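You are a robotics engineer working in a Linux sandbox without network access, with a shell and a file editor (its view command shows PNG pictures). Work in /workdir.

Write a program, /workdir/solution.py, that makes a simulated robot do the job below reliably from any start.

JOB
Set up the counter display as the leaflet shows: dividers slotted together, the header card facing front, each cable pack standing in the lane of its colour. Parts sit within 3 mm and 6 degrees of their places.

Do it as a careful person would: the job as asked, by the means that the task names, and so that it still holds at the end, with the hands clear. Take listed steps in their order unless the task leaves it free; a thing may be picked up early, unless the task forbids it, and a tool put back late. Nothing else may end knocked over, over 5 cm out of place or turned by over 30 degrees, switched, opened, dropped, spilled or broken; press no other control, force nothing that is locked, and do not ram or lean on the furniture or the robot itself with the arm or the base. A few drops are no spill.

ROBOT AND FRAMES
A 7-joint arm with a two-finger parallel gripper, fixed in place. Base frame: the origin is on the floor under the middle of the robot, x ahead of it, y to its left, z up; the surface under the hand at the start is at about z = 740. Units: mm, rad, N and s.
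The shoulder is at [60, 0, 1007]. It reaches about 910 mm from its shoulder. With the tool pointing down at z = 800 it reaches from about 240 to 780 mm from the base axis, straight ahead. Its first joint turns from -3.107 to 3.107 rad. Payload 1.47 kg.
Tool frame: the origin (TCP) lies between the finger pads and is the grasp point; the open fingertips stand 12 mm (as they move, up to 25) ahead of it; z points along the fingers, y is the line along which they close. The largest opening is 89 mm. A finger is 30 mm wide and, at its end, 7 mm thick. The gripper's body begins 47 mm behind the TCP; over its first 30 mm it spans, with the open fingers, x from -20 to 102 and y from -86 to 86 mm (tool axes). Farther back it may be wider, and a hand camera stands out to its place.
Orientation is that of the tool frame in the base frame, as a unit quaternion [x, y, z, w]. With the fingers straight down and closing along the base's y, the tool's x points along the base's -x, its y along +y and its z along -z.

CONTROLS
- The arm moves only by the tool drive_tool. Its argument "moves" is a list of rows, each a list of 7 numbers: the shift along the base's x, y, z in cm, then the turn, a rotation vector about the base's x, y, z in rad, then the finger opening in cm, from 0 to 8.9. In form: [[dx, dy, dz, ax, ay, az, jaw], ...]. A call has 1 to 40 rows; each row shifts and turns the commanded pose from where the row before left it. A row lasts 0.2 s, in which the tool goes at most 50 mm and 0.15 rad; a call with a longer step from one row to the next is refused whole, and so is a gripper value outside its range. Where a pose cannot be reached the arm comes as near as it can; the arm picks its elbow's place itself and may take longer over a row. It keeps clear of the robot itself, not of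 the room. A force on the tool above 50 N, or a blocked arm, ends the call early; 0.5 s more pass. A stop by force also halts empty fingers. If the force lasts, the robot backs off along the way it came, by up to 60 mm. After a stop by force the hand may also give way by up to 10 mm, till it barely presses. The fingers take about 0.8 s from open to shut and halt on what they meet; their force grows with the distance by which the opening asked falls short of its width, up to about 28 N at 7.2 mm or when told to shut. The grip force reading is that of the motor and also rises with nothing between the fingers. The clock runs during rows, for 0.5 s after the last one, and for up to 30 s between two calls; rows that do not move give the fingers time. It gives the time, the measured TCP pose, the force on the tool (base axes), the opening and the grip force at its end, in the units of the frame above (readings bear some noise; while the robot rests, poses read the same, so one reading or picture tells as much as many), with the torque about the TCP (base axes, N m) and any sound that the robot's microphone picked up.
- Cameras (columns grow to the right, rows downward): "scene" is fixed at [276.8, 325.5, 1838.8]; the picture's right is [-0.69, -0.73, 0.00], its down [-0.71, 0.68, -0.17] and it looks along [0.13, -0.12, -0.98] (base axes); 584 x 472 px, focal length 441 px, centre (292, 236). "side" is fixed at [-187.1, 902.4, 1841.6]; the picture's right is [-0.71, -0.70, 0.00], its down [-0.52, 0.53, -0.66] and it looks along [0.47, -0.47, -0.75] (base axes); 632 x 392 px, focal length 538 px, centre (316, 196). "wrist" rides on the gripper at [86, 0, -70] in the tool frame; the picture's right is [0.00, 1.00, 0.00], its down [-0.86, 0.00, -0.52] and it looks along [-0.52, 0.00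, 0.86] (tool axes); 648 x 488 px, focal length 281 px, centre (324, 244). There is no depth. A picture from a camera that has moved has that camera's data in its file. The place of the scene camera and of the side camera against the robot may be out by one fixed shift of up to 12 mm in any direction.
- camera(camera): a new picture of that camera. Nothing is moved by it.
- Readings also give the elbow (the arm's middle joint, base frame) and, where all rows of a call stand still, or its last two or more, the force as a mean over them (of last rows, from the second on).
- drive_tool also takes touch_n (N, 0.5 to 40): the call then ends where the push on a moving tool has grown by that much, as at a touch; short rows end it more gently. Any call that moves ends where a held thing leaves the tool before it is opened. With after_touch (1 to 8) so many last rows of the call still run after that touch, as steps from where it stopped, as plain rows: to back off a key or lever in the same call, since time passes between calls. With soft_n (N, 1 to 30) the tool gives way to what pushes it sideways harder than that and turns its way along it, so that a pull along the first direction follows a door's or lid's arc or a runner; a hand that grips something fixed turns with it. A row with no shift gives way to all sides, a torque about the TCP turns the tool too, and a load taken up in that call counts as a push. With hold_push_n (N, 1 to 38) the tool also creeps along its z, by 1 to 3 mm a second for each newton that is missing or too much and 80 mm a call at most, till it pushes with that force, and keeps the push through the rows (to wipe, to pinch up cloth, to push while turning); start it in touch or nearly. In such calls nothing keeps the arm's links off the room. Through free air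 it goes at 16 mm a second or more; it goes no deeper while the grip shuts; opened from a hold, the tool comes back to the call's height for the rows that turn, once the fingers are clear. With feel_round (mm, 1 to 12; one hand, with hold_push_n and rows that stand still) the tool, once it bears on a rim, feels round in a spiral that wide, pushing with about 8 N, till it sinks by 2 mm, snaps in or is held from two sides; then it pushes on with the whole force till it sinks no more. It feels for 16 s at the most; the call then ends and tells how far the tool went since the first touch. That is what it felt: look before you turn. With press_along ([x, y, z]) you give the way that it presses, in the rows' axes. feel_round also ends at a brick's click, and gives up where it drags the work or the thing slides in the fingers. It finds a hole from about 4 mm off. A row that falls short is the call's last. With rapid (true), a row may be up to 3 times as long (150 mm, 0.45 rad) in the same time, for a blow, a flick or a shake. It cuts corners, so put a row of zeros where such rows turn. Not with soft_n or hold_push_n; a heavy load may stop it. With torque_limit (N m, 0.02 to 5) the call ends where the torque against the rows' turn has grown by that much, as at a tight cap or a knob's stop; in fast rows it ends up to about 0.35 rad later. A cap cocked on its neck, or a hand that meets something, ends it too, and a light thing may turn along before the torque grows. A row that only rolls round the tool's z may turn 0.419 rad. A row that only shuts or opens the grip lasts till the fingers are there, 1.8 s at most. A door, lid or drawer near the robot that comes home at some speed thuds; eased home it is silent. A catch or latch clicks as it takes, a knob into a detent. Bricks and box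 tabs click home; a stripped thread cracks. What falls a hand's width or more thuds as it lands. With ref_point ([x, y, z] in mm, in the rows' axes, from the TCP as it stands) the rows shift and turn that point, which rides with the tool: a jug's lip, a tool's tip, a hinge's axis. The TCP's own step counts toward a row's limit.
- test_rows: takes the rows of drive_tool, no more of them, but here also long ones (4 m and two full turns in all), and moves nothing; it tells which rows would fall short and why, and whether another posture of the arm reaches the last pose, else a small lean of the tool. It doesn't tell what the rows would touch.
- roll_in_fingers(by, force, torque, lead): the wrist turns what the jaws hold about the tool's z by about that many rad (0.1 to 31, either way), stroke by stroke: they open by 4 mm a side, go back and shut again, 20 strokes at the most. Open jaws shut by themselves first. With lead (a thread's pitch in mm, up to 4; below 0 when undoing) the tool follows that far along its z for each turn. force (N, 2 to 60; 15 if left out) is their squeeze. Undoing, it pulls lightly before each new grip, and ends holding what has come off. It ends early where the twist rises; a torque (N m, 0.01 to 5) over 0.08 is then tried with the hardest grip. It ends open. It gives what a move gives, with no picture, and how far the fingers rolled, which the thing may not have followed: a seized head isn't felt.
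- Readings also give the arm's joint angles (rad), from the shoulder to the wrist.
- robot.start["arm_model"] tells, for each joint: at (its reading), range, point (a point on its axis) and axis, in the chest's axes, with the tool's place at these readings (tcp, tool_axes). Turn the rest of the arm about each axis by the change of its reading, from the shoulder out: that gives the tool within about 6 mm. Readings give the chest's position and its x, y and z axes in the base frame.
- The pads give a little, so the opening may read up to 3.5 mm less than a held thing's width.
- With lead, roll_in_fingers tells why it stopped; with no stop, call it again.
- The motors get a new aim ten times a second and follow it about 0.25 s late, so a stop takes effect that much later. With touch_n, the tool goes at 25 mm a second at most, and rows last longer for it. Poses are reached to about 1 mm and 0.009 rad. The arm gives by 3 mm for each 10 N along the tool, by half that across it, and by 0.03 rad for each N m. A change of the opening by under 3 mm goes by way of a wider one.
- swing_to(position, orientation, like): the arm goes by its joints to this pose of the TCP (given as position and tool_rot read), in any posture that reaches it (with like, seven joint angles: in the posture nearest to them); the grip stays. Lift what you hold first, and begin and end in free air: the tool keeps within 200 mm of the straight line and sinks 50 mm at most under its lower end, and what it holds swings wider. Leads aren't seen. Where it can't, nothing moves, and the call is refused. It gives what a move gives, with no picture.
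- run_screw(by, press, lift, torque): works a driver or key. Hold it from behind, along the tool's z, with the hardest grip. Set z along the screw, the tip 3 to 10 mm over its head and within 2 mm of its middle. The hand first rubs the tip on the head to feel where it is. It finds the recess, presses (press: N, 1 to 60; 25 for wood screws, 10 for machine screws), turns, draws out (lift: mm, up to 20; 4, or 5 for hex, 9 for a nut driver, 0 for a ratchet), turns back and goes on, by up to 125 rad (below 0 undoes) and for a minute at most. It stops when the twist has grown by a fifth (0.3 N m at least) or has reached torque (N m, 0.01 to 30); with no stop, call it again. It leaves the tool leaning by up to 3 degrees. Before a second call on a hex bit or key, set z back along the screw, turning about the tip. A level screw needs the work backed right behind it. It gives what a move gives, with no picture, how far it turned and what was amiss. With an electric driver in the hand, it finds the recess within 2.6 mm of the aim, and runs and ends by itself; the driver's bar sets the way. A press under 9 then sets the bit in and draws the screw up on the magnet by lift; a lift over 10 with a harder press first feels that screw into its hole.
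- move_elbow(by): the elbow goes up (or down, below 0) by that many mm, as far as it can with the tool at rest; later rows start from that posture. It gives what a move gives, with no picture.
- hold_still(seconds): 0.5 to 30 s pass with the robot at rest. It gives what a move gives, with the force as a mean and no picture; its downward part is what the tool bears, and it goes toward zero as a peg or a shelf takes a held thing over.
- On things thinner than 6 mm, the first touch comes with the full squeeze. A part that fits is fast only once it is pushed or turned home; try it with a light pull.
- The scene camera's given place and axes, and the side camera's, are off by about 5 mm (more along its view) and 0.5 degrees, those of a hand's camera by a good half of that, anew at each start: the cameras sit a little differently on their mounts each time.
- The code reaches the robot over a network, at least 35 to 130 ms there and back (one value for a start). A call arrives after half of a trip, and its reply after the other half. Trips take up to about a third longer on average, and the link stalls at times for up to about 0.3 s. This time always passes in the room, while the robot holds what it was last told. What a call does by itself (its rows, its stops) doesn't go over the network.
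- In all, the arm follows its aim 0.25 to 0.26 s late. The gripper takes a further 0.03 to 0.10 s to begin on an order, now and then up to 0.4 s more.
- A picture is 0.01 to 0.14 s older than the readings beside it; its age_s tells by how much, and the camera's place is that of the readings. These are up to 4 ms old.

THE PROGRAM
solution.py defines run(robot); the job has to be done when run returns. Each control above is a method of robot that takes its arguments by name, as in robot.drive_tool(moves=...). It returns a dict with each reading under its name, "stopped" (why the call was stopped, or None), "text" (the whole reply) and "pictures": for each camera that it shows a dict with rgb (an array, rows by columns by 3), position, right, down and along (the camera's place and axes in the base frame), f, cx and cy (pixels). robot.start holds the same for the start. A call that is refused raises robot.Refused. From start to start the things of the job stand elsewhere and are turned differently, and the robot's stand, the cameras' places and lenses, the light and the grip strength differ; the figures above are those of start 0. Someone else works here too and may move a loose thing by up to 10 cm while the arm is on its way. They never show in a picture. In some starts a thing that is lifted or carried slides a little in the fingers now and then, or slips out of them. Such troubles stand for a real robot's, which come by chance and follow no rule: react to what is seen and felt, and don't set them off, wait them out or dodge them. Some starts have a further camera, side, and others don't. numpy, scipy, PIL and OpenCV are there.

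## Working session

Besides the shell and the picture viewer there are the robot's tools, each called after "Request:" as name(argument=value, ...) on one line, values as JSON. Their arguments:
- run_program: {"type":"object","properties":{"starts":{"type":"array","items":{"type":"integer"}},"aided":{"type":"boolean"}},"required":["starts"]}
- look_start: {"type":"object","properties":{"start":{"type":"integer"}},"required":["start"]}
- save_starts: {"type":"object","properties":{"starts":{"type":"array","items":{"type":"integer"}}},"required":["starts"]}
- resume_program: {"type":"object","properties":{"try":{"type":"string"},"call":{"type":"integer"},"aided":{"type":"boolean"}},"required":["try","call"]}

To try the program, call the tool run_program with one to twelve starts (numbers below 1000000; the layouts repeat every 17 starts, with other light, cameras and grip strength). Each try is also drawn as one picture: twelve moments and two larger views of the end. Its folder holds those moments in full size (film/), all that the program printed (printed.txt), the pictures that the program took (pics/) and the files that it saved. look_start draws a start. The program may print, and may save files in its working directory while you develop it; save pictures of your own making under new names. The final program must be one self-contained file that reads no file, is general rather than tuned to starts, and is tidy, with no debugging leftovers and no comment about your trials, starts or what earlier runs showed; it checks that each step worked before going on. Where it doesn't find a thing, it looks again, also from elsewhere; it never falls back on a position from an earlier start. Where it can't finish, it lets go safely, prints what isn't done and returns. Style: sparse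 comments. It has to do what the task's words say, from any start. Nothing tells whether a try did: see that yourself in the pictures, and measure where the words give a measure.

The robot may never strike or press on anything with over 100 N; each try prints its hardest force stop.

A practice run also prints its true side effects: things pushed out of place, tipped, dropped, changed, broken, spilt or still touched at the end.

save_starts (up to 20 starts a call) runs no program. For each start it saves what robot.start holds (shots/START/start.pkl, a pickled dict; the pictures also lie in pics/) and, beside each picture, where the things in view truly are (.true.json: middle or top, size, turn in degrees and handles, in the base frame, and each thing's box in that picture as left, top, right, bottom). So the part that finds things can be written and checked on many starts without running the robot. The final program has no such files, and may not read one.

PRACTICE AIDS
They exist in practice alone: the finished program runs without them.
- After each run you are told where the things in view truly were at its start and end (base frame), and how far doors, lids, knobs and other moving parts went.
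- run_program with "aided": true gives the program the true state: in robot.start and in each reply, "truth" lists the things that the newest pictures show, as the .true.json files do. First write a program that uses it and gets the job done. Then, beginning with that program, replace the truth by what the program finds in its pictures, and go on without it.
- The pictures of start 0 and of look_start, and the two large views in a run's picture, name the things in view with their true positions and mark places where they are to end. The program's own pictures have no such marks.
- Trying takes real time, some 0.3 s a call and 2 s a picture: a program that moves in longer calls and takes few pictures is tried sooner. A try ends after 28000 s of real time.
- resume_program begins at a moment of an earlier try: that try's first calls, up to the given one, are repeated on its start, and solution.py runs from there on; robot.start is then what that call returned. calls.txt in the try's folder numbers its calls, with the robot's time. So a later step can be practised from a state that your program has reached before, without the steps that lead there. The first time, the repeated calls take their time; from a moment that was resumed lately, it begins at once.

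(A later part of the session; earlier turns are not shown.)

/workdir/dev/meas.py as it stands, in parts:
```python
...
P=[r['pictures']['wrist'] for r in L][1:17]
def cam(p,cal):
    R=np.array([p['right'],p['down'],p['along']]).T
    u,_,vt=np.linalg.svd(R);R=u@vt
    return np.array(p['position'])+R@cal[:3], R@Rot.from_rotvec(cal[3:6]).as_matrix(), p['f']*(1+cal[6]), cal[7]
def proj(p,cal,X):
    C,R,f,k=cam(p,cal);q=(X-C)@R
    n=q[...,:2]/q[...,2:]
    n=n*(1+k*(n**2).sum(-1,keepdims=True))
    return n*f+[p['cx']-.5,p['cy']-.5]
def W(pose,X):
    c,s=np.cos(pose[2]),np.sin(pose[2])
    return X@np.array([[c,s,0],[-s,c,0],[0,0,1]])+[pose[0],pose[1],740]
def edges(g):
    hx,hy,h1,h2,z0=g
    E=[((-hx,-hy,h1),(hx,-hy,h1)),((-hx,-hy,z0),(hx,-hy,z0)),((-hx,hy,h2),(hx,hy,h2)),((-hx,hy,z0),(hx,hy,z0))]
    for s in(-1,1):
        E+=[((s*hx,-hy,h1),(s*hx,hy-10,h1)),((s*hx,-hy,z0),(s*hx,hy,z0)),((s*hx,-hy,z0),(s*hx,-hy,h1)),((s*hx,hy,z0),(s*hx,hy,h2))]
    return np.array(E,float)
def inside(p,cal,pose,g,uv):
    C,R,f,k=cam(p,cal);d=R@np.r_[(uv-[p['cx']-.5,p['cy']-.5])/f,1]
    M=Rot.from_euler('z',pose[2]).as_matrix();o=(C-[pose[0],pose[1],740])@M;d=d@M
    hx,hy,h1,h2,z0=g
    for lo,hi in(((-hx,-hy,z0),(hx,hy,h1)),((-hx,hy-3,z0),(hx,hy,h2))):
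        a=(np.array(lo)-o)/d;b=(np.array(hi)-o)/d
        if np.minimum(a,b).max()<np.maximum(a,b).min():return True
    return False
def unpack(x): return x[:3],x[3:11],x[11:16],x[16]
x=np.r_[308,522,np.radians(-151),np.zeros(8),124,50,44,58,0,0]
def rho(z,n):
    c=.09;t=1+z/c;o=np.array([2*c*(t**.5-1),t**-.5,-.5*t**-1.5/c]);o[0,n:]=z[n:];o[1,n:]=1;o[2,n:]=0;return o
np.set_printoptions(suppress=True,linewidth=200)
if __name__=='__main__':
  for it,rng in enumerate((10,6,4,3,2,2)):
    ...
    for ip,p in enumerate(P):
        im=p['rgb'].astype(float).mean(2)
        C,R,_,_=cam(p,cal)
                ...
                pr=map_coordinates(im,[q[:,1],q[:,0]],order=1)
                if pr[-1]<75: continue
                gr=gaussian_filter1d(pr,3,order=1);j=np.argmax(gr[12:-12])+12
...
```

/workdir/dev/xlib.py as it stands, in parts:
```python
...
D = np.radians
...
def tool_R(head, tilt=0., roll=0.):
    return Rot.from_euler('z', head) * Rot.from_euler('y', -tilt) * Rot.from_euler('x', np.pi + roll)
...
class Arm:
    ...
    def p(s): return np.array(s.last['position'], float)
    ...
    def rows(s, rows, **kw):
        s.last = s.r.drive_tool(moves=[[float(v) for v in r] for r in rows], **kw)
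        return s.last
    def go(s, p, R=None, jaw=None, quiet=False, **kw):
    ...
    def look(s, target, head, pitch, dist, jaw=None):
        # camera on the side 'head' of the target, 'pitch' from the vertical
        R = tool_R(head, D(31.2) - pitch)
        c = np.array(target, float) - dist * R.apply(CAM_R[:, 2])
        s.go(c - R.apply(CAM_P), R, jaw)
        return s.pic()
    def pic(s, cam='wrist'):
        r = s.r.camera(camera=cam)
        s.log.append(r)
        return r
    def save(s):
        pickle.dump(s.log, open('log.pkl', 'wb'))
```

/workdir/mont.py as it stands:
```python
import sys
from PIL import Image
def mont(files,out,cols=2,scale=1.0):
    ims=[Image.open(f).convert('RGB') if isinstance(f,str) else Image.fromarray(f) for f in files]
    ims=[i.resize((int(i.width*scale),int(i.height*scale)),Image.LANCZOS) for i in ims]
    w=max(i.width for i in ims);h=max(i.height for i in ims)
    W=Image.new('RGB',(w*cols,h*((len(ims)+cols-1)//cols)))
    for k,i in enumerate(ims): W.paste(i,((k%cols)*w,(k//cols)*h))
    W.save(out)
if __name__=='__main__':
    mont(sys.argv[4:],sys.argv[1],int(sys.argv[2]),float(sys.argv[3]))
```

View /tmp/m.png

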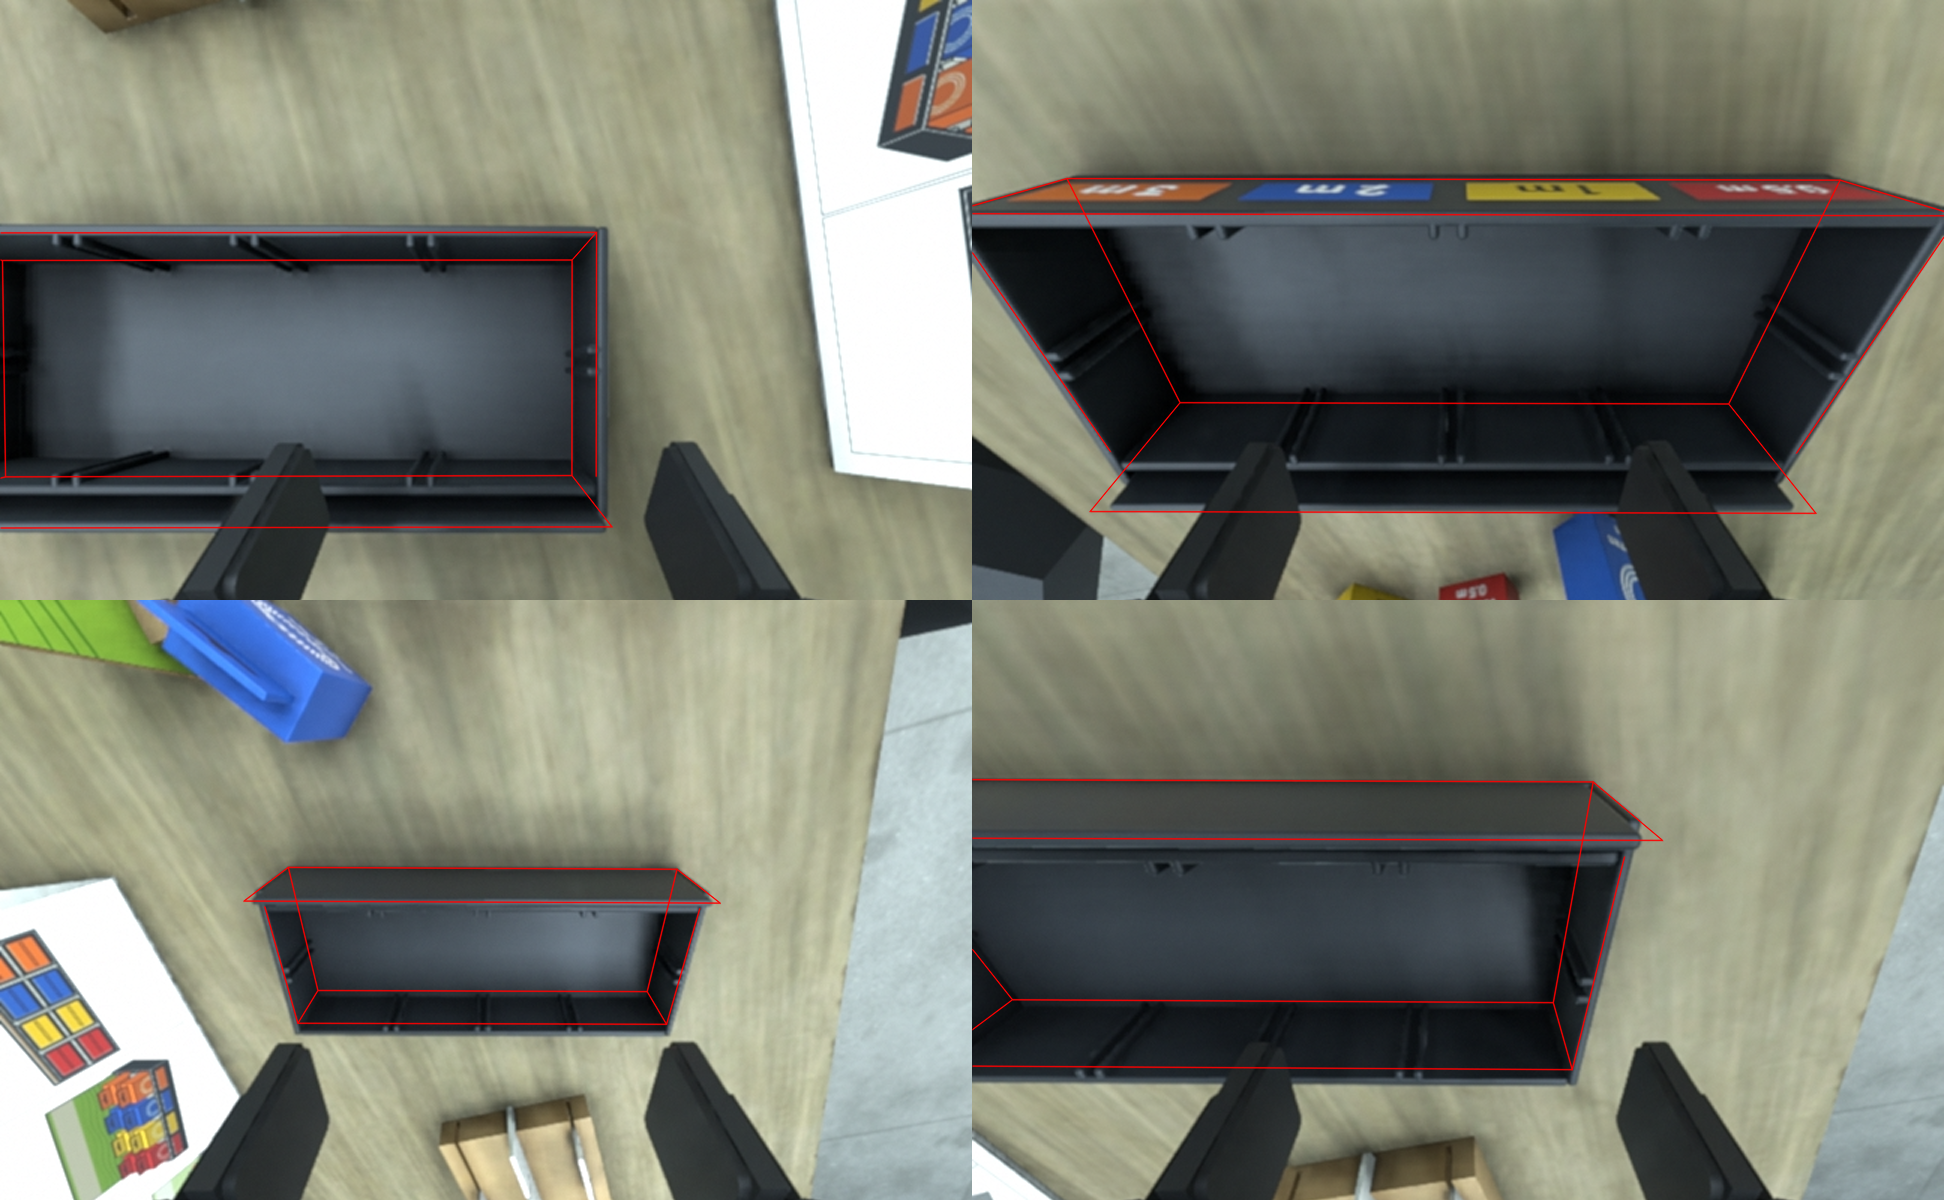

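```bash
cd /workdir; python3 - <<'E'
import sys; sys.path.insert(0,'/workdir/dev')
from meas import *
im=P[4]['rgb']
print(im[141:160,280].T); print(im[200,80:98].T); print(im[340:358,330].T)
print(im[200:260,250:350].reshape(-1,3).mean(0), im[200:260,250:350].astype(float).reshape(-1,3).std(0))
s=open('dev/meas.py').read()
s=s.replace("im=p['rgb'].astype(float).mean(2)","im=p['rgb'].astype(float)@[.5,.5,-.84]*3")
s=s.replace("if pr[-1]<75: continue","if pr[-1]<50: continue")
open('dev/meas.py','w').write(s)
E
python3 dev/meas.py
```

```text
[[134 133 131 131 131 132 121 100 103 106 103 104 105  95  63  36  31  34  33]
 [136 135 134 133 133 134 126 108 114 119 118 118 119 107  73  44  38  41  40]
 [116 115 115 115 116 118 115 106 120 130 129 129 129 117  81  50  43  46  44]]
[[178 177 177 174 176 162 125 112 115 107  83  60  42  28  23  21  21  20]
 [182 180 180 177 179 167 133 123 128 121  96  71  50  35  29  26  26  25]
 [159 157 156 154 158 153 129 129 139 132 106  79  56  39  31  28  29  26]]
[[ 23  26  29  29  32  43  56  66  73  74  69  64  87 115 124 120 121 121]
 [ 28  31  35  36  40  52  66  76  83  84  78  71  91 118 126 123 123 123]
 [ 32  36  40  40  45  58  73  85  91  92  85  72  84 104 108 104 104 105]]
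[ 93.49783333 105.78366667 115.9785    ] [ 8.42434935  9.31070351 10.07321718]
2037 0.5136412835532034 [309.2131 522.1969  -2.6457  -0.3977  -0.1145   1.7147   0.002    0.       0.0101  -0.      -0.     123.2143  49.7738  44.7736  55.8287   0.0452   0.0006]
2008 0.46989163933821704 [309.1549 522.2607  -2.6464  -0.4369  -0.1037   2.2752   0.0023  -0.0001   0.0108  -0.      -0.     123.092   49.7312  44.4622  55.5323   0.0191   0.0012]
1999 0.4665168578747435 [309.1261 522.2993  -2.6465  -0.4834  -0.1206   2.4595   0.0023  -0.       0.0105  -0.      -0.     123.0716  49.7125  44.3416  55.5005  -0.0002   0.0015]
1972 0.38496228866545057 [309.1322 522.3788  -2.6465  -0.456   -0.2877   3.1593   0.0019  -0.0003   0.0104  -0.      -0.     122.7196  49.3391  43.9081  55.1186   0.0398   0.4318]
1719 0.2709037984462427 [309.1091 522.4635  -2.6468  -0.5174  -0.4466   5.0963   0.0015  -0.0002   0.0099  -0.0089  -0.0009 122.2388  48.7778  43.4594  54.6265   0.0872   1.2566]
1515 0.25752352915164783 [309.1883 522.4195  -2.6455  -0.821   -0.5153   4.4504   0.0015   0.0014   0.0093  -0.0058  -0.0001 122.1938  48.7421  43.6325  54.6468   0.0356   1.1041]
0 [(0, 0.77), (2, -0.14), (4, 0.7), (8, 0.06)]
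1 [(1, 0.26), (2, -0.19), (4, -1.6), (6, -0.79), (8, 0.14), (10, 0.05)]
2 [(0, -0.28)]
3 [(1, 0.64), (2, 0.2), (4, -0.01), (6, 0.24)]
4 [(2, 0.15), (4, 0.35), (8, 0.16)]
5 [(1, -2.3), (2, -0.33), (4, -2.9), (8, 0.08), (10, 1.47)]
6 [(0, 0.12), (2, 0.42)]
7 [(1, -1.64), (10, -1.12)]
8 [(0, 0.26), (2, 0.63), (5, -1.05), (6, -0.02), (7, 0.26), (8, -0.2), (10, -0.07)]
9 [(0, 1.05), (2, -0.16), (8, 0.02)]
10 [(0, -0.76), (8, 0.09)]
11 [(0, -0.12), (2, 0.24), (6, 0.55), (7, 0.48)]
12 [(0, 0.03), (3, -0.1), (4, -0.36), (7, -0.44), (8, 0.45), (11, -0.06)]
13 [(0, -2.53), (4, 0.06)]
14 [(0, 0.55), (3, 0.12), (8, -0.15), (11, -0.44)]
15 [(0, -0.05), (3, -0.21), (4, 0.06), (7, 0.07), (8, 0.16), (11, -0.5)]
```

```bash
cd /workdir; cat > dev/tex.py <<'E'
import sys; sys.path.insert(0,'/workdir/dev')
from meas import *
pose=np.array([309.1,522.3,-2.6465])
gx,gy=np.meshgrid(np.arange(-300,300,1.),np.arange(-330,300,1.))
G=W(pose,np.stack([gx,gy,0*gx],-1))
def ortho(p,cal):
    C,R,_,_=cam(p,cal);uv=proj(p,cal,G).astype(np.float32);dep=(G-C)@R[:,2]
    rgb=p['rgb'].astype(np.float32);b=cv2.GaussianBlur(rgb,(0,0),1.5)
    ok=(b[...,1]-b[...,2]>8)&(b[...,1]-b[...,2]<45)&(abs(b[...,0]-b[...,1])<12)&(b[...,1]>70)
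    ok=cv2.erode(ok.astype(np.uint8),np.ones((11,11)))
    g=np.log(rgb.mean(2)+5)
    o=cv2.remap(g,uv[...,0],uv[...,1],cv2.INTER_LINEAR)
    m=(cv2.remap(ok,uv[...,0],uv[...,1],cv2.INTER_NEAREST)>0)&(dep>30)&(np.linalg.norm(G-C,axis=-1)<420)
    o=cv2.GaussianBlur(o,(0,0),1.5)-cv2.GaussianBlur(o,(0,0),5)
    return o,cv2.erode(m.astype(np.uint8),np.ones((13,13)))>0
def back(p,cal,uv):
    C,R,f,k=cam(p,cal);n=(uv-[p['cx']-.5,p['cy']-.5])/f;n=n/(1+k*(n**2).sum(-1,keepdims=True))
    d=np.c_[n,np.ones(len(n))]@R.T
    return (C+d*((740-C[2])/d[:,2:]))[:,:2]
cal=np.array([-.4,-.1,2,.002,0,.01,0,0])
for it in range(2):
    O=[ortho(p,cal) for p in P];M=[]
    for i in range(len(P)):
      for j in range(i):
        for y in range(30,gx.shape[0]-30,30):
          for x0 in range(30,gx.shape[1]-30,30):
            s=np.s_[y-20:y+20,x0-20:x0+20];S=np.s_[y-25:y+25,x0-25:x0+25]
            if not(O[i][1][s].all() and O[j][1][S].all()):continue
            c=cv2.matchTemplate(O[j][0][S],O[i][0][s],cv2.TM_CCOEFF_NORMED)
            v,u=np.unravel_index(c.argmax(),c.shape)
            if c.max()<.85 or min(u,v)==0 or max(u,v)==10:continue
            g=np.array([c[v,u+1]-c[v,u-1],c[v+1,u]-c[v-1,u]])/2
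            h=(c[v+1,u+1]+c[v-1,u-1]-c[v+1,u-1]-c[v-1,u+1])/4
            H=-np.array([[c[v,u+1]+c[v,u-1]-2*c[v,u],h],[h,c[v+1,u]+c[v-1,u]-2*c[v,u]]])
            w,V=np.linalg.eigh(H)
            if w[0]<=0:continue
            d=np.linalg.solve(H,g)+[u-5,v-5]
            a=np.array([gx[y,x0],gy[y,x0],0]);n=V[:,1]
            nw=Rot.from_euler('z',pose[2]).apply([*n,0])[:2]
            M.append((i,j,*proj(P[i],cal,W(pose,a)),*proj(P[j],cal,W(pose,a+[*d,0])),*nw,np.sqrt(w[0]/w[1])))
    M=np.array(M);I=M[:,0].astype(int);J=M[:,1].astype(int)
    def res(x,per=None):
        A=np.zeros((len(M),2));B=A.copy()
        for k,p in enumerate(P):
            c=x[:8]+(np.r_[x[8+6*k:14+6*k],0,0] if per else 0)
            A[I==k]=back(p,c,M[I==k,2:4]);B[J==k]=back(p,c,M[J==k,4:6])
        d=A-B;r=np.r_[(d*M[:,6:8]).sum(1),(d[:,0]*M[:,7]-d[:,1]*M[:,6])*M[:,8]]
        return np.r_[r,x[8:]*np.tile([.3,.3,.3,100,100,100],len(P))] if per else r
    s=least_squares(res,cal,loss='soft_l1',f_scale=.2,x_scale='jac');cal=s.x
    print(len(M),np.median(abs(s.fun)),cal.round(4))
s=least_squares(res,np.r_[cal,np.zeros(6*len(P))],args=(True,),loss='soft_l1',f_scale=.2,x_scale='jac')
print(np.median(abs(s.fun)),s.x[:8].round(4));print(s.x[8:].reshape(-1,6).round(4))
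np.save('/tmp/cal.npy',cal)
E
python3 dev/tex.py
```

```text
308 0.22240616153179743 [ 0.1097  0.6956 -0.8141  0.0028 -0.0023  0.0061  0.0019 -0.0004]
346 0.23331733961884993 [ 0.1837  0.751  -0.9127  0.0031 -0.0024  0.0059  0.0019  0.0011]
0.03827143890083795 [ 0.2675  0.3249  0.5121  0.0024 -0.0025  0.0056  0.0023 -0.0002]
[[ 0.2796  0.105   0.2702 -0.0013 -0.001   0.0001]
 [ 0.4099 -0.2851 -1.2269 -0.0026  0.002  -0.0004]
 [-0.6896 -0.7541  0.113   0.0004 -0.0003 -0.0021]
 [-0.1651  0.5057  0.232  -0.0006 -0.0005  0.0004]
 [ 0.0003  0.1423  0.2579 -0.0008  0.0002  0.0001]
 [ 0.      0.      0.     -0.      0.      0.    ]
 [ 0.2441  0.0565 -0.2524  0.0005  0.0013  0.0005]
 [ 0.0215 -0.0121 -0.1355  0.0007 -0.0003 -0.0014]
 [ 0.1208 -0.1756  0.6932 -0.0005  0.0007 -0.0001]
 [ 0.5107  0.0404 -0.1495  0.0021  0.0006  0.002 ]
 [-0.3279  0.2112  0.3393 -0.0001 -0.0001 -0.0001]
 [-0.1299  0.2123 -0.1674 -0.      0.0001 -0.0012]
 [-0.083  -0.4373 -0.3138  0.0004 -0.0008  0.0015]
 [-0.5156  1.1019 -0.3689 -0.0005 -0.0004 -0.0011]
 [ 0.0168 -0.2744  0.0461  0.0016 -0.001   0.001 ]
 [ 0.1565 -0.1577  0.232   0.0006  0.      0.0006]]
```

```bash
cd /workdir; cat > dev/meas2.py <<'E'
import sys; sys.path.insert(0,'/workdir/dev'); sys.path.insert(0,'/workdir')
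from meas import *
from mont import mont
N=len(P)
x=np.r_[309.1,522.3,-2.6465,.27,.32,.5,.0024,-.0025,.0056,0,0,123,49.7,45,56,0,0,np.zeros(6*N)]
def calk(x,k): return x[3:11]+np.r_[x[17+6*k:23+6*k],0,0]
for it,rng in enumerate((5,3,3)):
    pose,_,g,b=unpack(x);E=edges(g);obs=[]
    for ip,p in enumerate(P):
        cal=calk(x,ip);C,R,_,_=cam(p,cal)
        im=p['rgb'].astype(float)@[.5,.5,-.84]*3
        for ie,e in enumerate(E):
            t=np.linspace(.08,.92,int(np.linalg.norm(e[1]-e[0])/5))[:,None]
            t=t[(W(pose,e[0]+t*(e[1]-e[0]))-C)@R[:,2]>20]
            if len(t)<3: continue
            uv=proj(p,cal,W(pose,e[0]+t*(e[1]-e[0])))
            d=uv[-1]-uv[0];d/=np.linalg.norm(d);n0=np.array([d[1],-d[0]])
            for k in range(len(t)):
                if not(12<uv[k,0]<636 and 12<uv[k,1]<440):continue
                if uv[k,1]>285 and abs(uv[k,0]-324)>95: continue
                a,c=inside(p,cal,pose,g,uv[k]+n0*.1),inside(p,cal,pose,g,uv[k]-n0*.1)
                if a==c: continue
                n=-n0 if a else n0
                s=np.arange(-rng-3,rng+3.01,.25);q=uv[k]+s[:,None]*n
                pr=map_coordinates(im,[q[:,1],q[:,0]],order=1)
                if pr[-1]<40: continue
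                gr=gaussian_filter1d(pr,3,order=1);j=np.argmax(gr[12:-12])+12
                if gr[j]<2 or j in(12,len(s)-13):continue
                o=.5*(gr[j-1]-gr[j+1])/(gr[j-1]-2*gr[j]+gr[j+1])
                obs.append((ip,ie,t[k,0],*(q[j]+o*.25*n),*n))
    obs=np.array(obs)
    def res(x):
        pose,cal,g,b=unpack(x);E=edges(g);e=E[obs[:,1].astype(int)]
        X=W(pose,e[:,0]+obs[:,2:3]*(e[:,1]-e[:,0]));r=np.zeros(len(obs))
        for ip,p in enumerate(P):
            m=obs[:,0]==ip
            r[m]=((obs[m,3:5]-proj(p,calk(x,ip),X[m]))*obs[m,5:7]).sum(1)-b
        return np.r_[r*.6,cal[:3]/3,g[4],cal[6:]*1e4,b,x[17:]*np.tile([2,2,2,700,700,700],N)]
    sol=least_squares(res,x,loss=lambda z:rho(z,len(obs)),x_scale='jac');x=sol.x
    print(len(obs),np.median(abs(sol.fun))/.6,np.round(x[:17],4))
print(x[17:].reshape(-1,6).round(4))
for ip in range(len(P)):
    m=obs[:,0]==ip;print(ip,[ (int(e),round(float(np.median(sol.fun[:len(obs)][m&(obs[:,1]==e)]))/.6,2)) for e in np.unique(obs[m,1])])
np.save('/tmp/x2.npy',x)
E
python3 dev/meas2.py
cat > dev/orth.py <<'E'
import sys; sys.path.insert(0,'/workdir/dev'); sys.path.insert(0,'/workdir')
from meas import *
from mont import mont
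x=np.load('/tmp/x2.npy');pose=x[:3]
def calk(x,k): return x[3:11]+np.r_[x[17+6*k:23+6*k],0,0]
def orth(k,axes,lo,hi,const,sc=12,step=5):
    a,b=np.meshgrid(np.arange(lo[0],hi[0],1/sc),np.arange(hi[1],lo[1],-1/sc))
    X=np.zeros(a.shape+(3,))+const;X[...,axes[0]]=a;X[...,axes[1]]=b
    uv=proj(P[k],calk(x,k),W(pose,X)).astype(np.float32)
    im=cv2.remap(P[k]['rgb'],uv[...,0],uv[...,1],cv2.INTER_CUBIC)
    im=(255*np.clip(im/170,0,1)**.7).astype(np.uint8)
    for v in range(int(np.ceil(lo[0]/step))*step,int(hi[0]),step):
        u=int((v-lo[0])*sc);cv2.putText(im,str(v),(u-8,12),0,.4,(255,255,0))
        for w in range(int(np.ceil(lo[1]/step))*step,int(hi[1]),step):
            vv=int((hi[1]-w)*sc);cv2.circle(im,(u,vv),1,(255,0,0),-1);cv2.putText(im,str(w),(0,vv+4),0,.4,(255,255,0))
    return im
if __name__=='__main__':
    mont([orth(2,(0,1),(-130,-55),(-50,55),45,8),orth(9,(0,1),(50,-55),(130,55),45,8),orth(10,(1,2),(-20,-5),(60,65),119.5,8)],'/tmp/m.png',3)
E
python3 dev/orth.py
```

```text
1608 0.16666814542534397 [309.2153 522.202   -2.6457  -0.1908  -0.1469   1.4801   0.0006  -0.0008   0.0087  -0.      -0.     123.1073  49.6076  44.8057  56.4444  -0.0145   0.3264]
1603 0.16039076945170813 [309.2069 522.2153  -2.6456  -0.2324  -0.1013   1.5661   0.0009  -0.0007   0.0086  -0.      -0.     123.1572  49.6438  44.7229  56.4399  -0.0677   0.2676]
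1613 0.15843382703274633 [309.2056 522.2163  -2.6455  -0.2346  -0.1172   1.574    0.0008  -0.0007   0.0086  -0.      -0.     123.1481  49.6356  44.719   56.4381  -0.0602   0.2777]
[[-0.2033  0.1555  0.459  -0.0004 -0.0005 -0.0003]
 [ 0.3212  0.1777 -0.6601 -0.0003  0.0007  0.0002]
 [-0.6366 -0.552   0.1879  0.0007 -0.0007 -0.0005]
 [-0.1424  0.2215  0.0772 -0.0004 -0.0002 -0.0002]
 [-0.143   0.1633  0.4262 -0.0002 -0.0002 -0.0005]
 [ 0.4879  0.7948  0.3462 -0.0009  0.0003  0.002 ]
 [ 0.4091 -0.2318 -0.0583  0.0003  0.0007 -0.0006]
 [ 0.0447 -0.5158 -0.2685  0.0006  0.0001 -0.0003]
 [ 0.0074 -0.2153  0.141   0.0004 -0.      0.0001]
 [ 0.2685 -0.0488 -0.0762  0.0003  0.0003  0.0002]
 [-0.5376  0.1693  0.3319 -0.0004 -0.0005 -0.0002]
 [ 0.0116 -0.0036 -0.2137 -0.      0.     -0.    ]
 [-0.0805 -0.3323 -0.2779  0.0007 -0.0003  0.0002]
 [-0.121   0.8123 -0.1695 -0.0012 -0.0002  0.0002]
 [ 0.1716 -0.2927  0.0516  0.0004  0.0002  0.    ]
 [ 0.1357 -0.3052 -0.2531  0.0005  0.0002 -0.0003]]
0 [(0, 0.17), (2, 0.16), (4, 0.22), (8, 0.07)]
1 [(1, -0.06), (2, -0.33), (4, -0.16), (6, -0.28), (8, 0.09), (10, -0.48)]
2 [(0, -0.01), (2, 0.18), (4, 0.26)]
3 [(1, 0.11), (2, -0.29), (4, 0.17), (6, -0.34)]
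4 [(0, 0.04), (2, 0.03), (4, 0.11), (8, -0.01)]
5 [(1, 0.2), (2, 0.11), (4, -0.31), (6, 0.48), (8, 0.13), (10, -0.37)]
6 [(0, -0.05), (2, -0.04), (8, 0.1)]
7 [(1, -0.01), (2, -0.04), (8, 0.12), (10, -0.51)]
8 [(0, 0.26), (2, 0.21), (5, -0.93), (6, 0.54), (7, 0.73), (8, -0.28)]
9 [(0, 0.02), (2, -0.11), (8, 0.03)]
10 [(0, 0.05), (2, 0.13), (8, -0.15)]
11 [(0, -0.01), (2, -0.03), (5, 0.8), (6, -0.23), (7, -0.02)]
12 [(0, -0.09), (3, -0.06), (4, 0.05), (7, -0.35), (8, 0.13), (11, -0.43)]
13 [(0, -0.35), (3, 0.07), (4, 0.09), (7, -0.34)]
14 [(0, 0.18), (3, 0.1), (8, 0.09), (11, -0.42)]
15 [(0, -0.18), (3, -0.12), (4, 0.05), (7, -0.06), (8, 0.12), (11, -0.36)]
```

View /tmp/m.png

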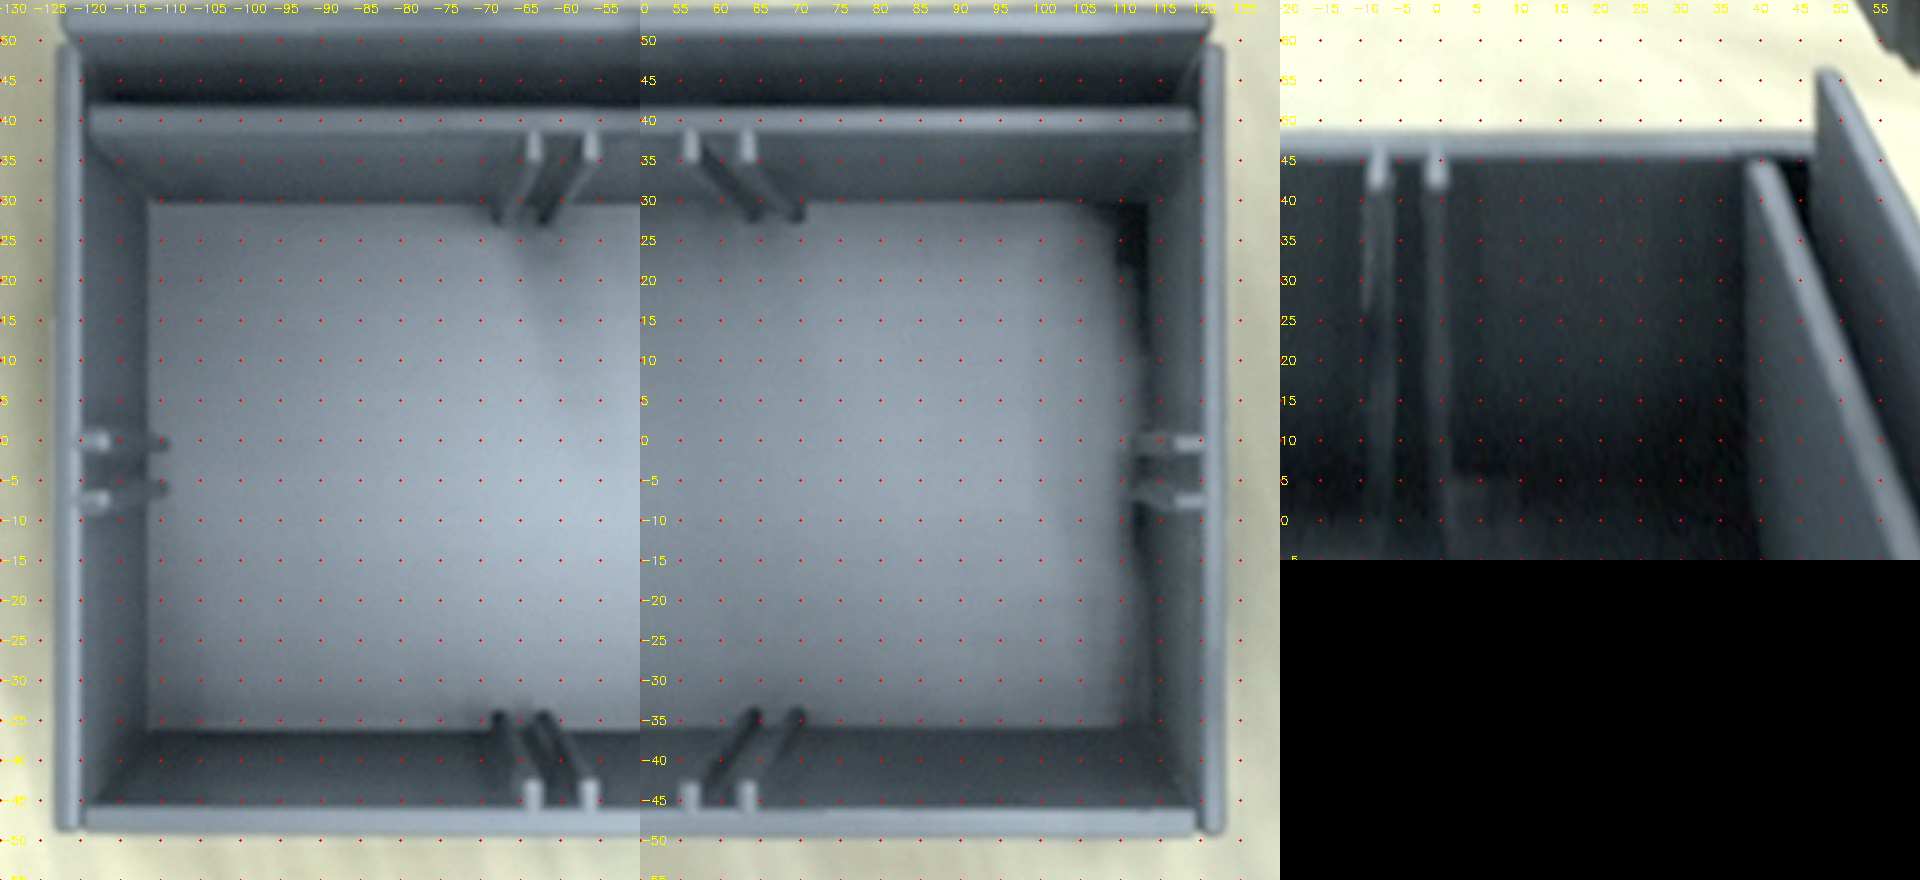

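```bash
cd /workdir
cat > dev/e3.py <<'E'
def run(robot):
    a = Arm(robot)
    c = np.array([308, 522, 780.]); yaw = D(-151)
    F = yaw - np.pi / 2
    a.go([350, 400, 1050], tool_R(F))
    a.look(c, F, D(0), 170)
    p0 = a.p; R0 = a.R; j0 = np.array(a.last['joint angles']); cum = np.zeros(6)
    def step(*rows, pic=False):
        nonlocal cum
        r = a.rows([[*(np.array(d[:3]) / 10), *d[3:], 8.9] for d in rows]); cum = cum + np.sum(rows, 0)
        print(cum[:3].round(2), (a.p - p0 - cum[:3]).round(1), (((a.R * R0.inv()).as_rotvec() - cum[3:]) * 1000).round(), ((np.array(r['joint angles']) - j0) * 1000).round().astype(int))
        if pic: a.pic()
    for k in range(8): step([.5, 0, 0, 0, 0, 0], pic=k % 2)
    for k in range(8): step([-.5, 0, 0, 0, 0, 0], pic=k % 2)
    for d in ([0, 0, 15], [0, 0, 15], [15, 0, 0], [-15, 0, 0], [0, 15, 0], [0, -15, 0], [0, 0, -15]):
        d = np.r_[d, 0, 0, 0]; step(d, 0 * d, -d, pic=True)
    for k in range(8): step([0, 0, -3, 0, 0, 0], pic=k % 2)
    for k in range(6): step([0, 0, 0, 0, 0, .002])
    step([0, 0, 0, 0, 0, 0]); robot.hold_still(seconds=3); step([0, 0, 0, 0, 0, 0])
    a.go([350, 400, 1150])
    s = robot.start['pictures']['scene']
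    C = np.array(s['position']); print(C)
    q = C + 420 * np.array(s['along'])
    az = np.arctan2(q[1], q[0] - 60)
    q = q + 60 * np.array([np.cos(az), np.sin(az), 0])
    a.go([450, 350, 1250], tool_R(az))
    a.go(q, tool_R(az, D(90))); a.pic('scene')
    a.go(q, jaw=48); a.rows([[0,0,0,0,0,0,4.8]]*4); a.pic('scene'); a.pic()
    a.go(q, jaw=3); a.rows([[0,0,0,0,0,0,.3]]*4); a.pic('scene'); a.pic()
    a.go(q, tool_R(az, D(90)) * Rot.from_euler('z', D(90))); a.pic('scene')
    a.save()
E
cat dev/xlib.py dev/e3.py > solution.py
```

```text
(no output)
```

Request:
run_program(starts=[4])

```text
start 4: the program ran to its end; ended at 64 s after 76 calls; force stops 0; side effects: none; picture: runs/005_start4/film.png
truly, at the start (base frame, mm): display stand middle [308.0, 522.0, 769.0], turned -151.0 degrees; long divider middle [127.0, 735.0, 770.0], turned -45.0 degrees; short divider middle [50.0, 742.0, 770.0], turned -45.0 degrees; short divider middle [134.0, 658.0, 770.0], turned -45.0 degrees; short divider middle [163.0, 771.0, 770.0], turned -45.0 degrees; header card middle [586.0, 374.0, 831.0], turned -45.0 degrees; red cable pack middle [425.0, 342.0, 791.0], turned 52.0 degrees; red cable pack middle [431.0, 168.0, 791.0], turned -47.0 degrees; yellow cable pack middle [369.0, 294.0, 791.0], turned -4.0 degrees; yellow cable pack middle [581.0, 162.0, 791.0], turned -12.0 degrees; blue cable pack middle [489.0, 80.0, 791.0], turned 103.0 degrees; blue cable pack middle [454.0, 432.0, 791.0], turned 170.0 degrees; orange cable pack middle [550.0, 287.0, 791.0], turned -57.0 degrees; orange cable pack middle [301.0, 231.0, 791.0], turned -41.0 degrees
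truly, at the end (base frame, mm): display stand middle [308.0, 522.0, 769.0], turned -151.0 degrees; long divider middle [127.0, 735.0, 770.0], turned -45.0 degrees; short divider middle [50.0, 742.0, 770.0], turned -45.0 degrees; short divider middle [134.0, 658.0, 770.0], turned -45.0 degrees; short divider middle [163.0, 771.0, 770.0], turned -45.0 degrees; header card middle [586.0, 374.0, 831.0], turned -45.0 degrees; red cable pack middle [425.0, 342.0, 791.0], turned 52.0 degrees; red cable pack middle [431.0, 168.0, 791.0], turned -47.0 degrees; yellow cable pack middle [369.0, 294.0, 791.0], turned -4.0 degrees; yellow cable pack middle [581.0, 162.0, 791.0], turned -12.0 degrees; blue cable pack middle [489.0, 80.0, 791.0], turned 103.0 degrees; blue cable pack middle [454.0, 432.0, 791.0], turned 170.0 degrees; orange cable pack middle [550.0, 287.0, 791.0], turned -57.0 degrees; orange cable pack middle [301.0, 231.0, 791.0], turned -41.0 degrees

[0. 0. 0.] [-0.9 -0.8 -1.8] [-1. -2. -0.] [ 20  -2 -21   7  16  -3 -11]
[0. 0. 0.] [-2.7 -1.7 -1.4] [-1. -2. -0.] [ 14  -7 -14  12  16  -3 -13]
[0. 0. 0.] [-3.2 -1.6 -0.9] [ 2. -1. -0.] [ 11  -9  -9  14  16  -5 -11]
[0. 0. 0.] [-1.2 -1.5 -1.4] [-1. -2.  1.] [ 6 -4 -7  9  9 -3 -7]
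[0. 0. 0.] [-2.8 -1.3 -2.5] [-1. -2. -0.] [  4  -4   0  14  11 -10  -7]
[ 0.  0. -3.] [-2.5 -1.2 -1.9] [-1. -2.  1.] [  2   2   1  14  12 -15 -13]
[ 0.  0. -6.] [-3.  -1.4 -2.5] [-1. -2.  1.] [  2  10   3  14  16 -22 -20]
[ 0.  0. -9.] [-1.5 -1.7 -1.7] [ 1. -3. -1.] [ -1  16   3  14  19 -26 -25]
[  0.   0. -12.] [-2.7 -0.5 -2.4] [-1. -2.  1.] [  0  24   7  12  21 -33 -27]
[  0.   0. -15.] [-2.5 -0.7 -1.1] [-1. -2.  1.] [  0  28   8  12  23 -38 -32]
[  0.   0. -18.] [-3.5 -0.3 -1.7] [ 2. -1.  1.] [  0  36  10  14  28 -47 -37]
[  0.   0. -21.] [-3.5 -0.5 -2.1] [ 2. -1.  1.] [  0  43  12  14  32 -54 -42]
[  0.   0. -24.] [-3.4 -0.4 -3.1] [-1. -2. -0.] [ -1  52  15  14  35 -61 -49]
[  0.   0. -24.] [-3.3 -0.4 -2.9] [-1. -2. -2.] [ -1  50  15  16  35 -61 -49]
[  0.   0. -24.] [-2.3 -0.9 -1.8] [-1. -2. -4.] [ -3  49  14  14  32 -57 -48]
[  0.   0. -24.] [-3.2 -0.3 -2.9] [-1. -2. -6.] [ -1  52  15  14  33 -61 -49]
[  0.   0. -24.] [-3.1 -0.8 -2.2] [3. 4. 1.] [ -7  54  15   9  33 -47 -56]
[  0.   0. -24.] [-3.1 -0.5 -1.8] [ 2.  5. -3.] [ -7  52  15   9  33 -49 -55]
[  0.   0. -24.] [-3.7 -1.5 -1.9] [ 2.  5. -5.] [ -8  50  17  12  35 -49 -56]
[  0.   0. -24.] [-3.7 -1.5 -1.9] [ 2.  5. -5.] [ -8  50  17  12  35 -49 -56]
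[  0.   0. -24.] [-3.7 -1.5 -1.9] [ 2.  5. -5.] [ -8  50  17  12  35 -49 -56]
[ 350.  400. 1150.] err [ 1.2  2.7 -2. ] [-0.0026 -0.0007  0.0002] None [0.499, -0.059, 0.195, 1.702, 0.553, 1.415, -1.456] [0.2, -0.5, 0.0] 88.7
[  32.3  576.4 1793.3]
[ 450.  350. 1250.] err [-6.3  2.8 -6.9] [ 0.0517 -0.0089  0.0634] None [0.642, 0.494, 0.208, 0.527, -0.079, 2.084, -0.672] [0.7, 0.1, -0.5] 88.7
[ 167.4  592.  1394.5] err [-1.1 -3.7 -0.7] [-0.0063 -0.0034 -0.0028] None [1.138, -0.162, 0.377, 1.808, 1.028, -0.141, -0.967] [-0.2, 1.6, -0.8] 88.7
[ 167.4  592.  1394.5] err [-1.5  0.8 -0.5] [ 0.0009 -0.0011  0.0009] None [1.122, -0.147, 0.396, 1.796, 1.009, -0.145, -0.953] [0.0, -0.4, 1.0] 48.6
[ 167.4  592.  1394.5] err [-0.6  1.5  0.1] [-0.0011 -0.0009 -0.0011] None [1.124, -0.145, 0.393, 1.792, 1.009, -0.143, -0.955] [0.7, 0.0, 0.1] 2.6
[ 167.4  592.  1394.5] err [-0.4  1.4  1.3] [ 0.006   0.0037 -0.0005] None [0.705, -0.166, 0.777, 1.71, 1.393, -0.086, 0.3] [-0.2, -0.5, 0.3] 2.6
```

```bash
cd /workdir; head -22 runs/005_start4/printed.txt | cut -c1-200; cd runs/005_start4/pics; F=($(ls *_scene.png)); G=($(ls *_wrist.png)); python3 /workdir/mont.py /tmp/m.png 3 1.0 ${F[@]:1:4} ${G[@]: -2}
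```

```text
[ 350.  400. 1050.] err [ 0.  -1.2 -0.3] [-0.      0.     -0.0014] None [0.785, 0.047, 0.161, 1.749, -0.007, 1.347, -1.127] [0.8, 0.9, -0.2] 88.7
[326.1 489.4 845.6] err [2.2 2.2 2.4] [-0.0007 -0.0041  0.0018] None [0.675, 0.358, 0.29, 2.056, 0.705, 0.621, -1.703] [0.4, -0.6, -0.5] 88.7
[0.5 0.  0. ] [-0.5 -0.1 -0.1] [-1. -2.  1.] [ 0  0  0  2  2 -1 -2]
[1. 0. 0.] [-0.9 -0.1 -0.9] [-1. -2.  1.] [ 0  2  0  2  2 -3 -4]
[1.5 0.  0. ] [-1.4 -0.1 -0.9] [-1. -2.  1.] [ 0  2  0  2  2 -3 -2]
[2. 0. 0.] [-1.9 -0.1 -0.9] [-1. -2.  1.] [ 0  2  0  2  2 -3 -2]
[2.5 0.  0. ] [-2.4 -0.1 -0.9] [-1. -2.  1.] [ 0  2  0  2  2 -3 -2]
[3. 0. 0.] [-1.8 -0.6 -2.3] [-1. -2.  1.] [-1  5  0  2  2 -3 -6]
[3.5 0.  0. ] [-2.2 -0.5 -2. ] [-1. -2.  1.] [-1  3  0  2  2 -3 -6]
[4. 0. 0.] [-1.8 -0.7 -0.8] [-1. -2.  1.] [-3  3 -2  0  0  0 -6]
[3.5 0.  0. ] [-2.4 -0.4 -0.9] [-1. -2.  1.] [-1  2  0  0  2 -1 -4]
[3. 0. 0.] [-3.  -0.1 -1. ] [-1. -2.  1.] [-1  2  0  2  2 -3 -2]
[2.5 0.  0. ] [-2.4 -0.2 -0.9] [-1. -2.  1.] [-1  2  0  2  2 -3 -2]
[2. 0. 0.] [-2.3  0.  -1.2] [ 2. -1.  1.] [-1  0  1  5  4 -5 -4]
[1.5 0.  0. ] [-2.7 -0.3 -1.6] [-1. -2. -0.] [ 0  0  1  5  4 -5 -4]
[1. 0. 0.] [-3.4 -0.9 -2.5] [-1. -2. -0.] [ -1  -2   5  12   7 -10  -6]
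[0.5 0.  0. ] [-2.8 -0.9 -2.5] [-1. -2. -0.] [ -1  -2   5  10   7 -10  -6]
[0. 0. 0.] [-2.3 -0.9 -2.5] [-1. -2. -0.] [ -1  -2   5  10   7 -10  -6]
[0. 0. 0.] [-2.5 -0.5 -3. ] [-1. -2. -0.] [ -5   2   8  10   5 -12  -6]
[0. 0. 0.] [-1.5 -0.7 -1.3] [ 2. -1.  1.] [-10  -2  12   9   2  -8  -4]
[0. 0. 0.] [-0.9 -0.8 -1.8] [-1. -2. -0.] [ 20  -2 -21   7  16  -3 -11]
[0. 0. 0.] [-2.7 -1.7 -1.4] [-1. -2. -0.] [ 14  -7 -14  12  16  -3 -13]
```

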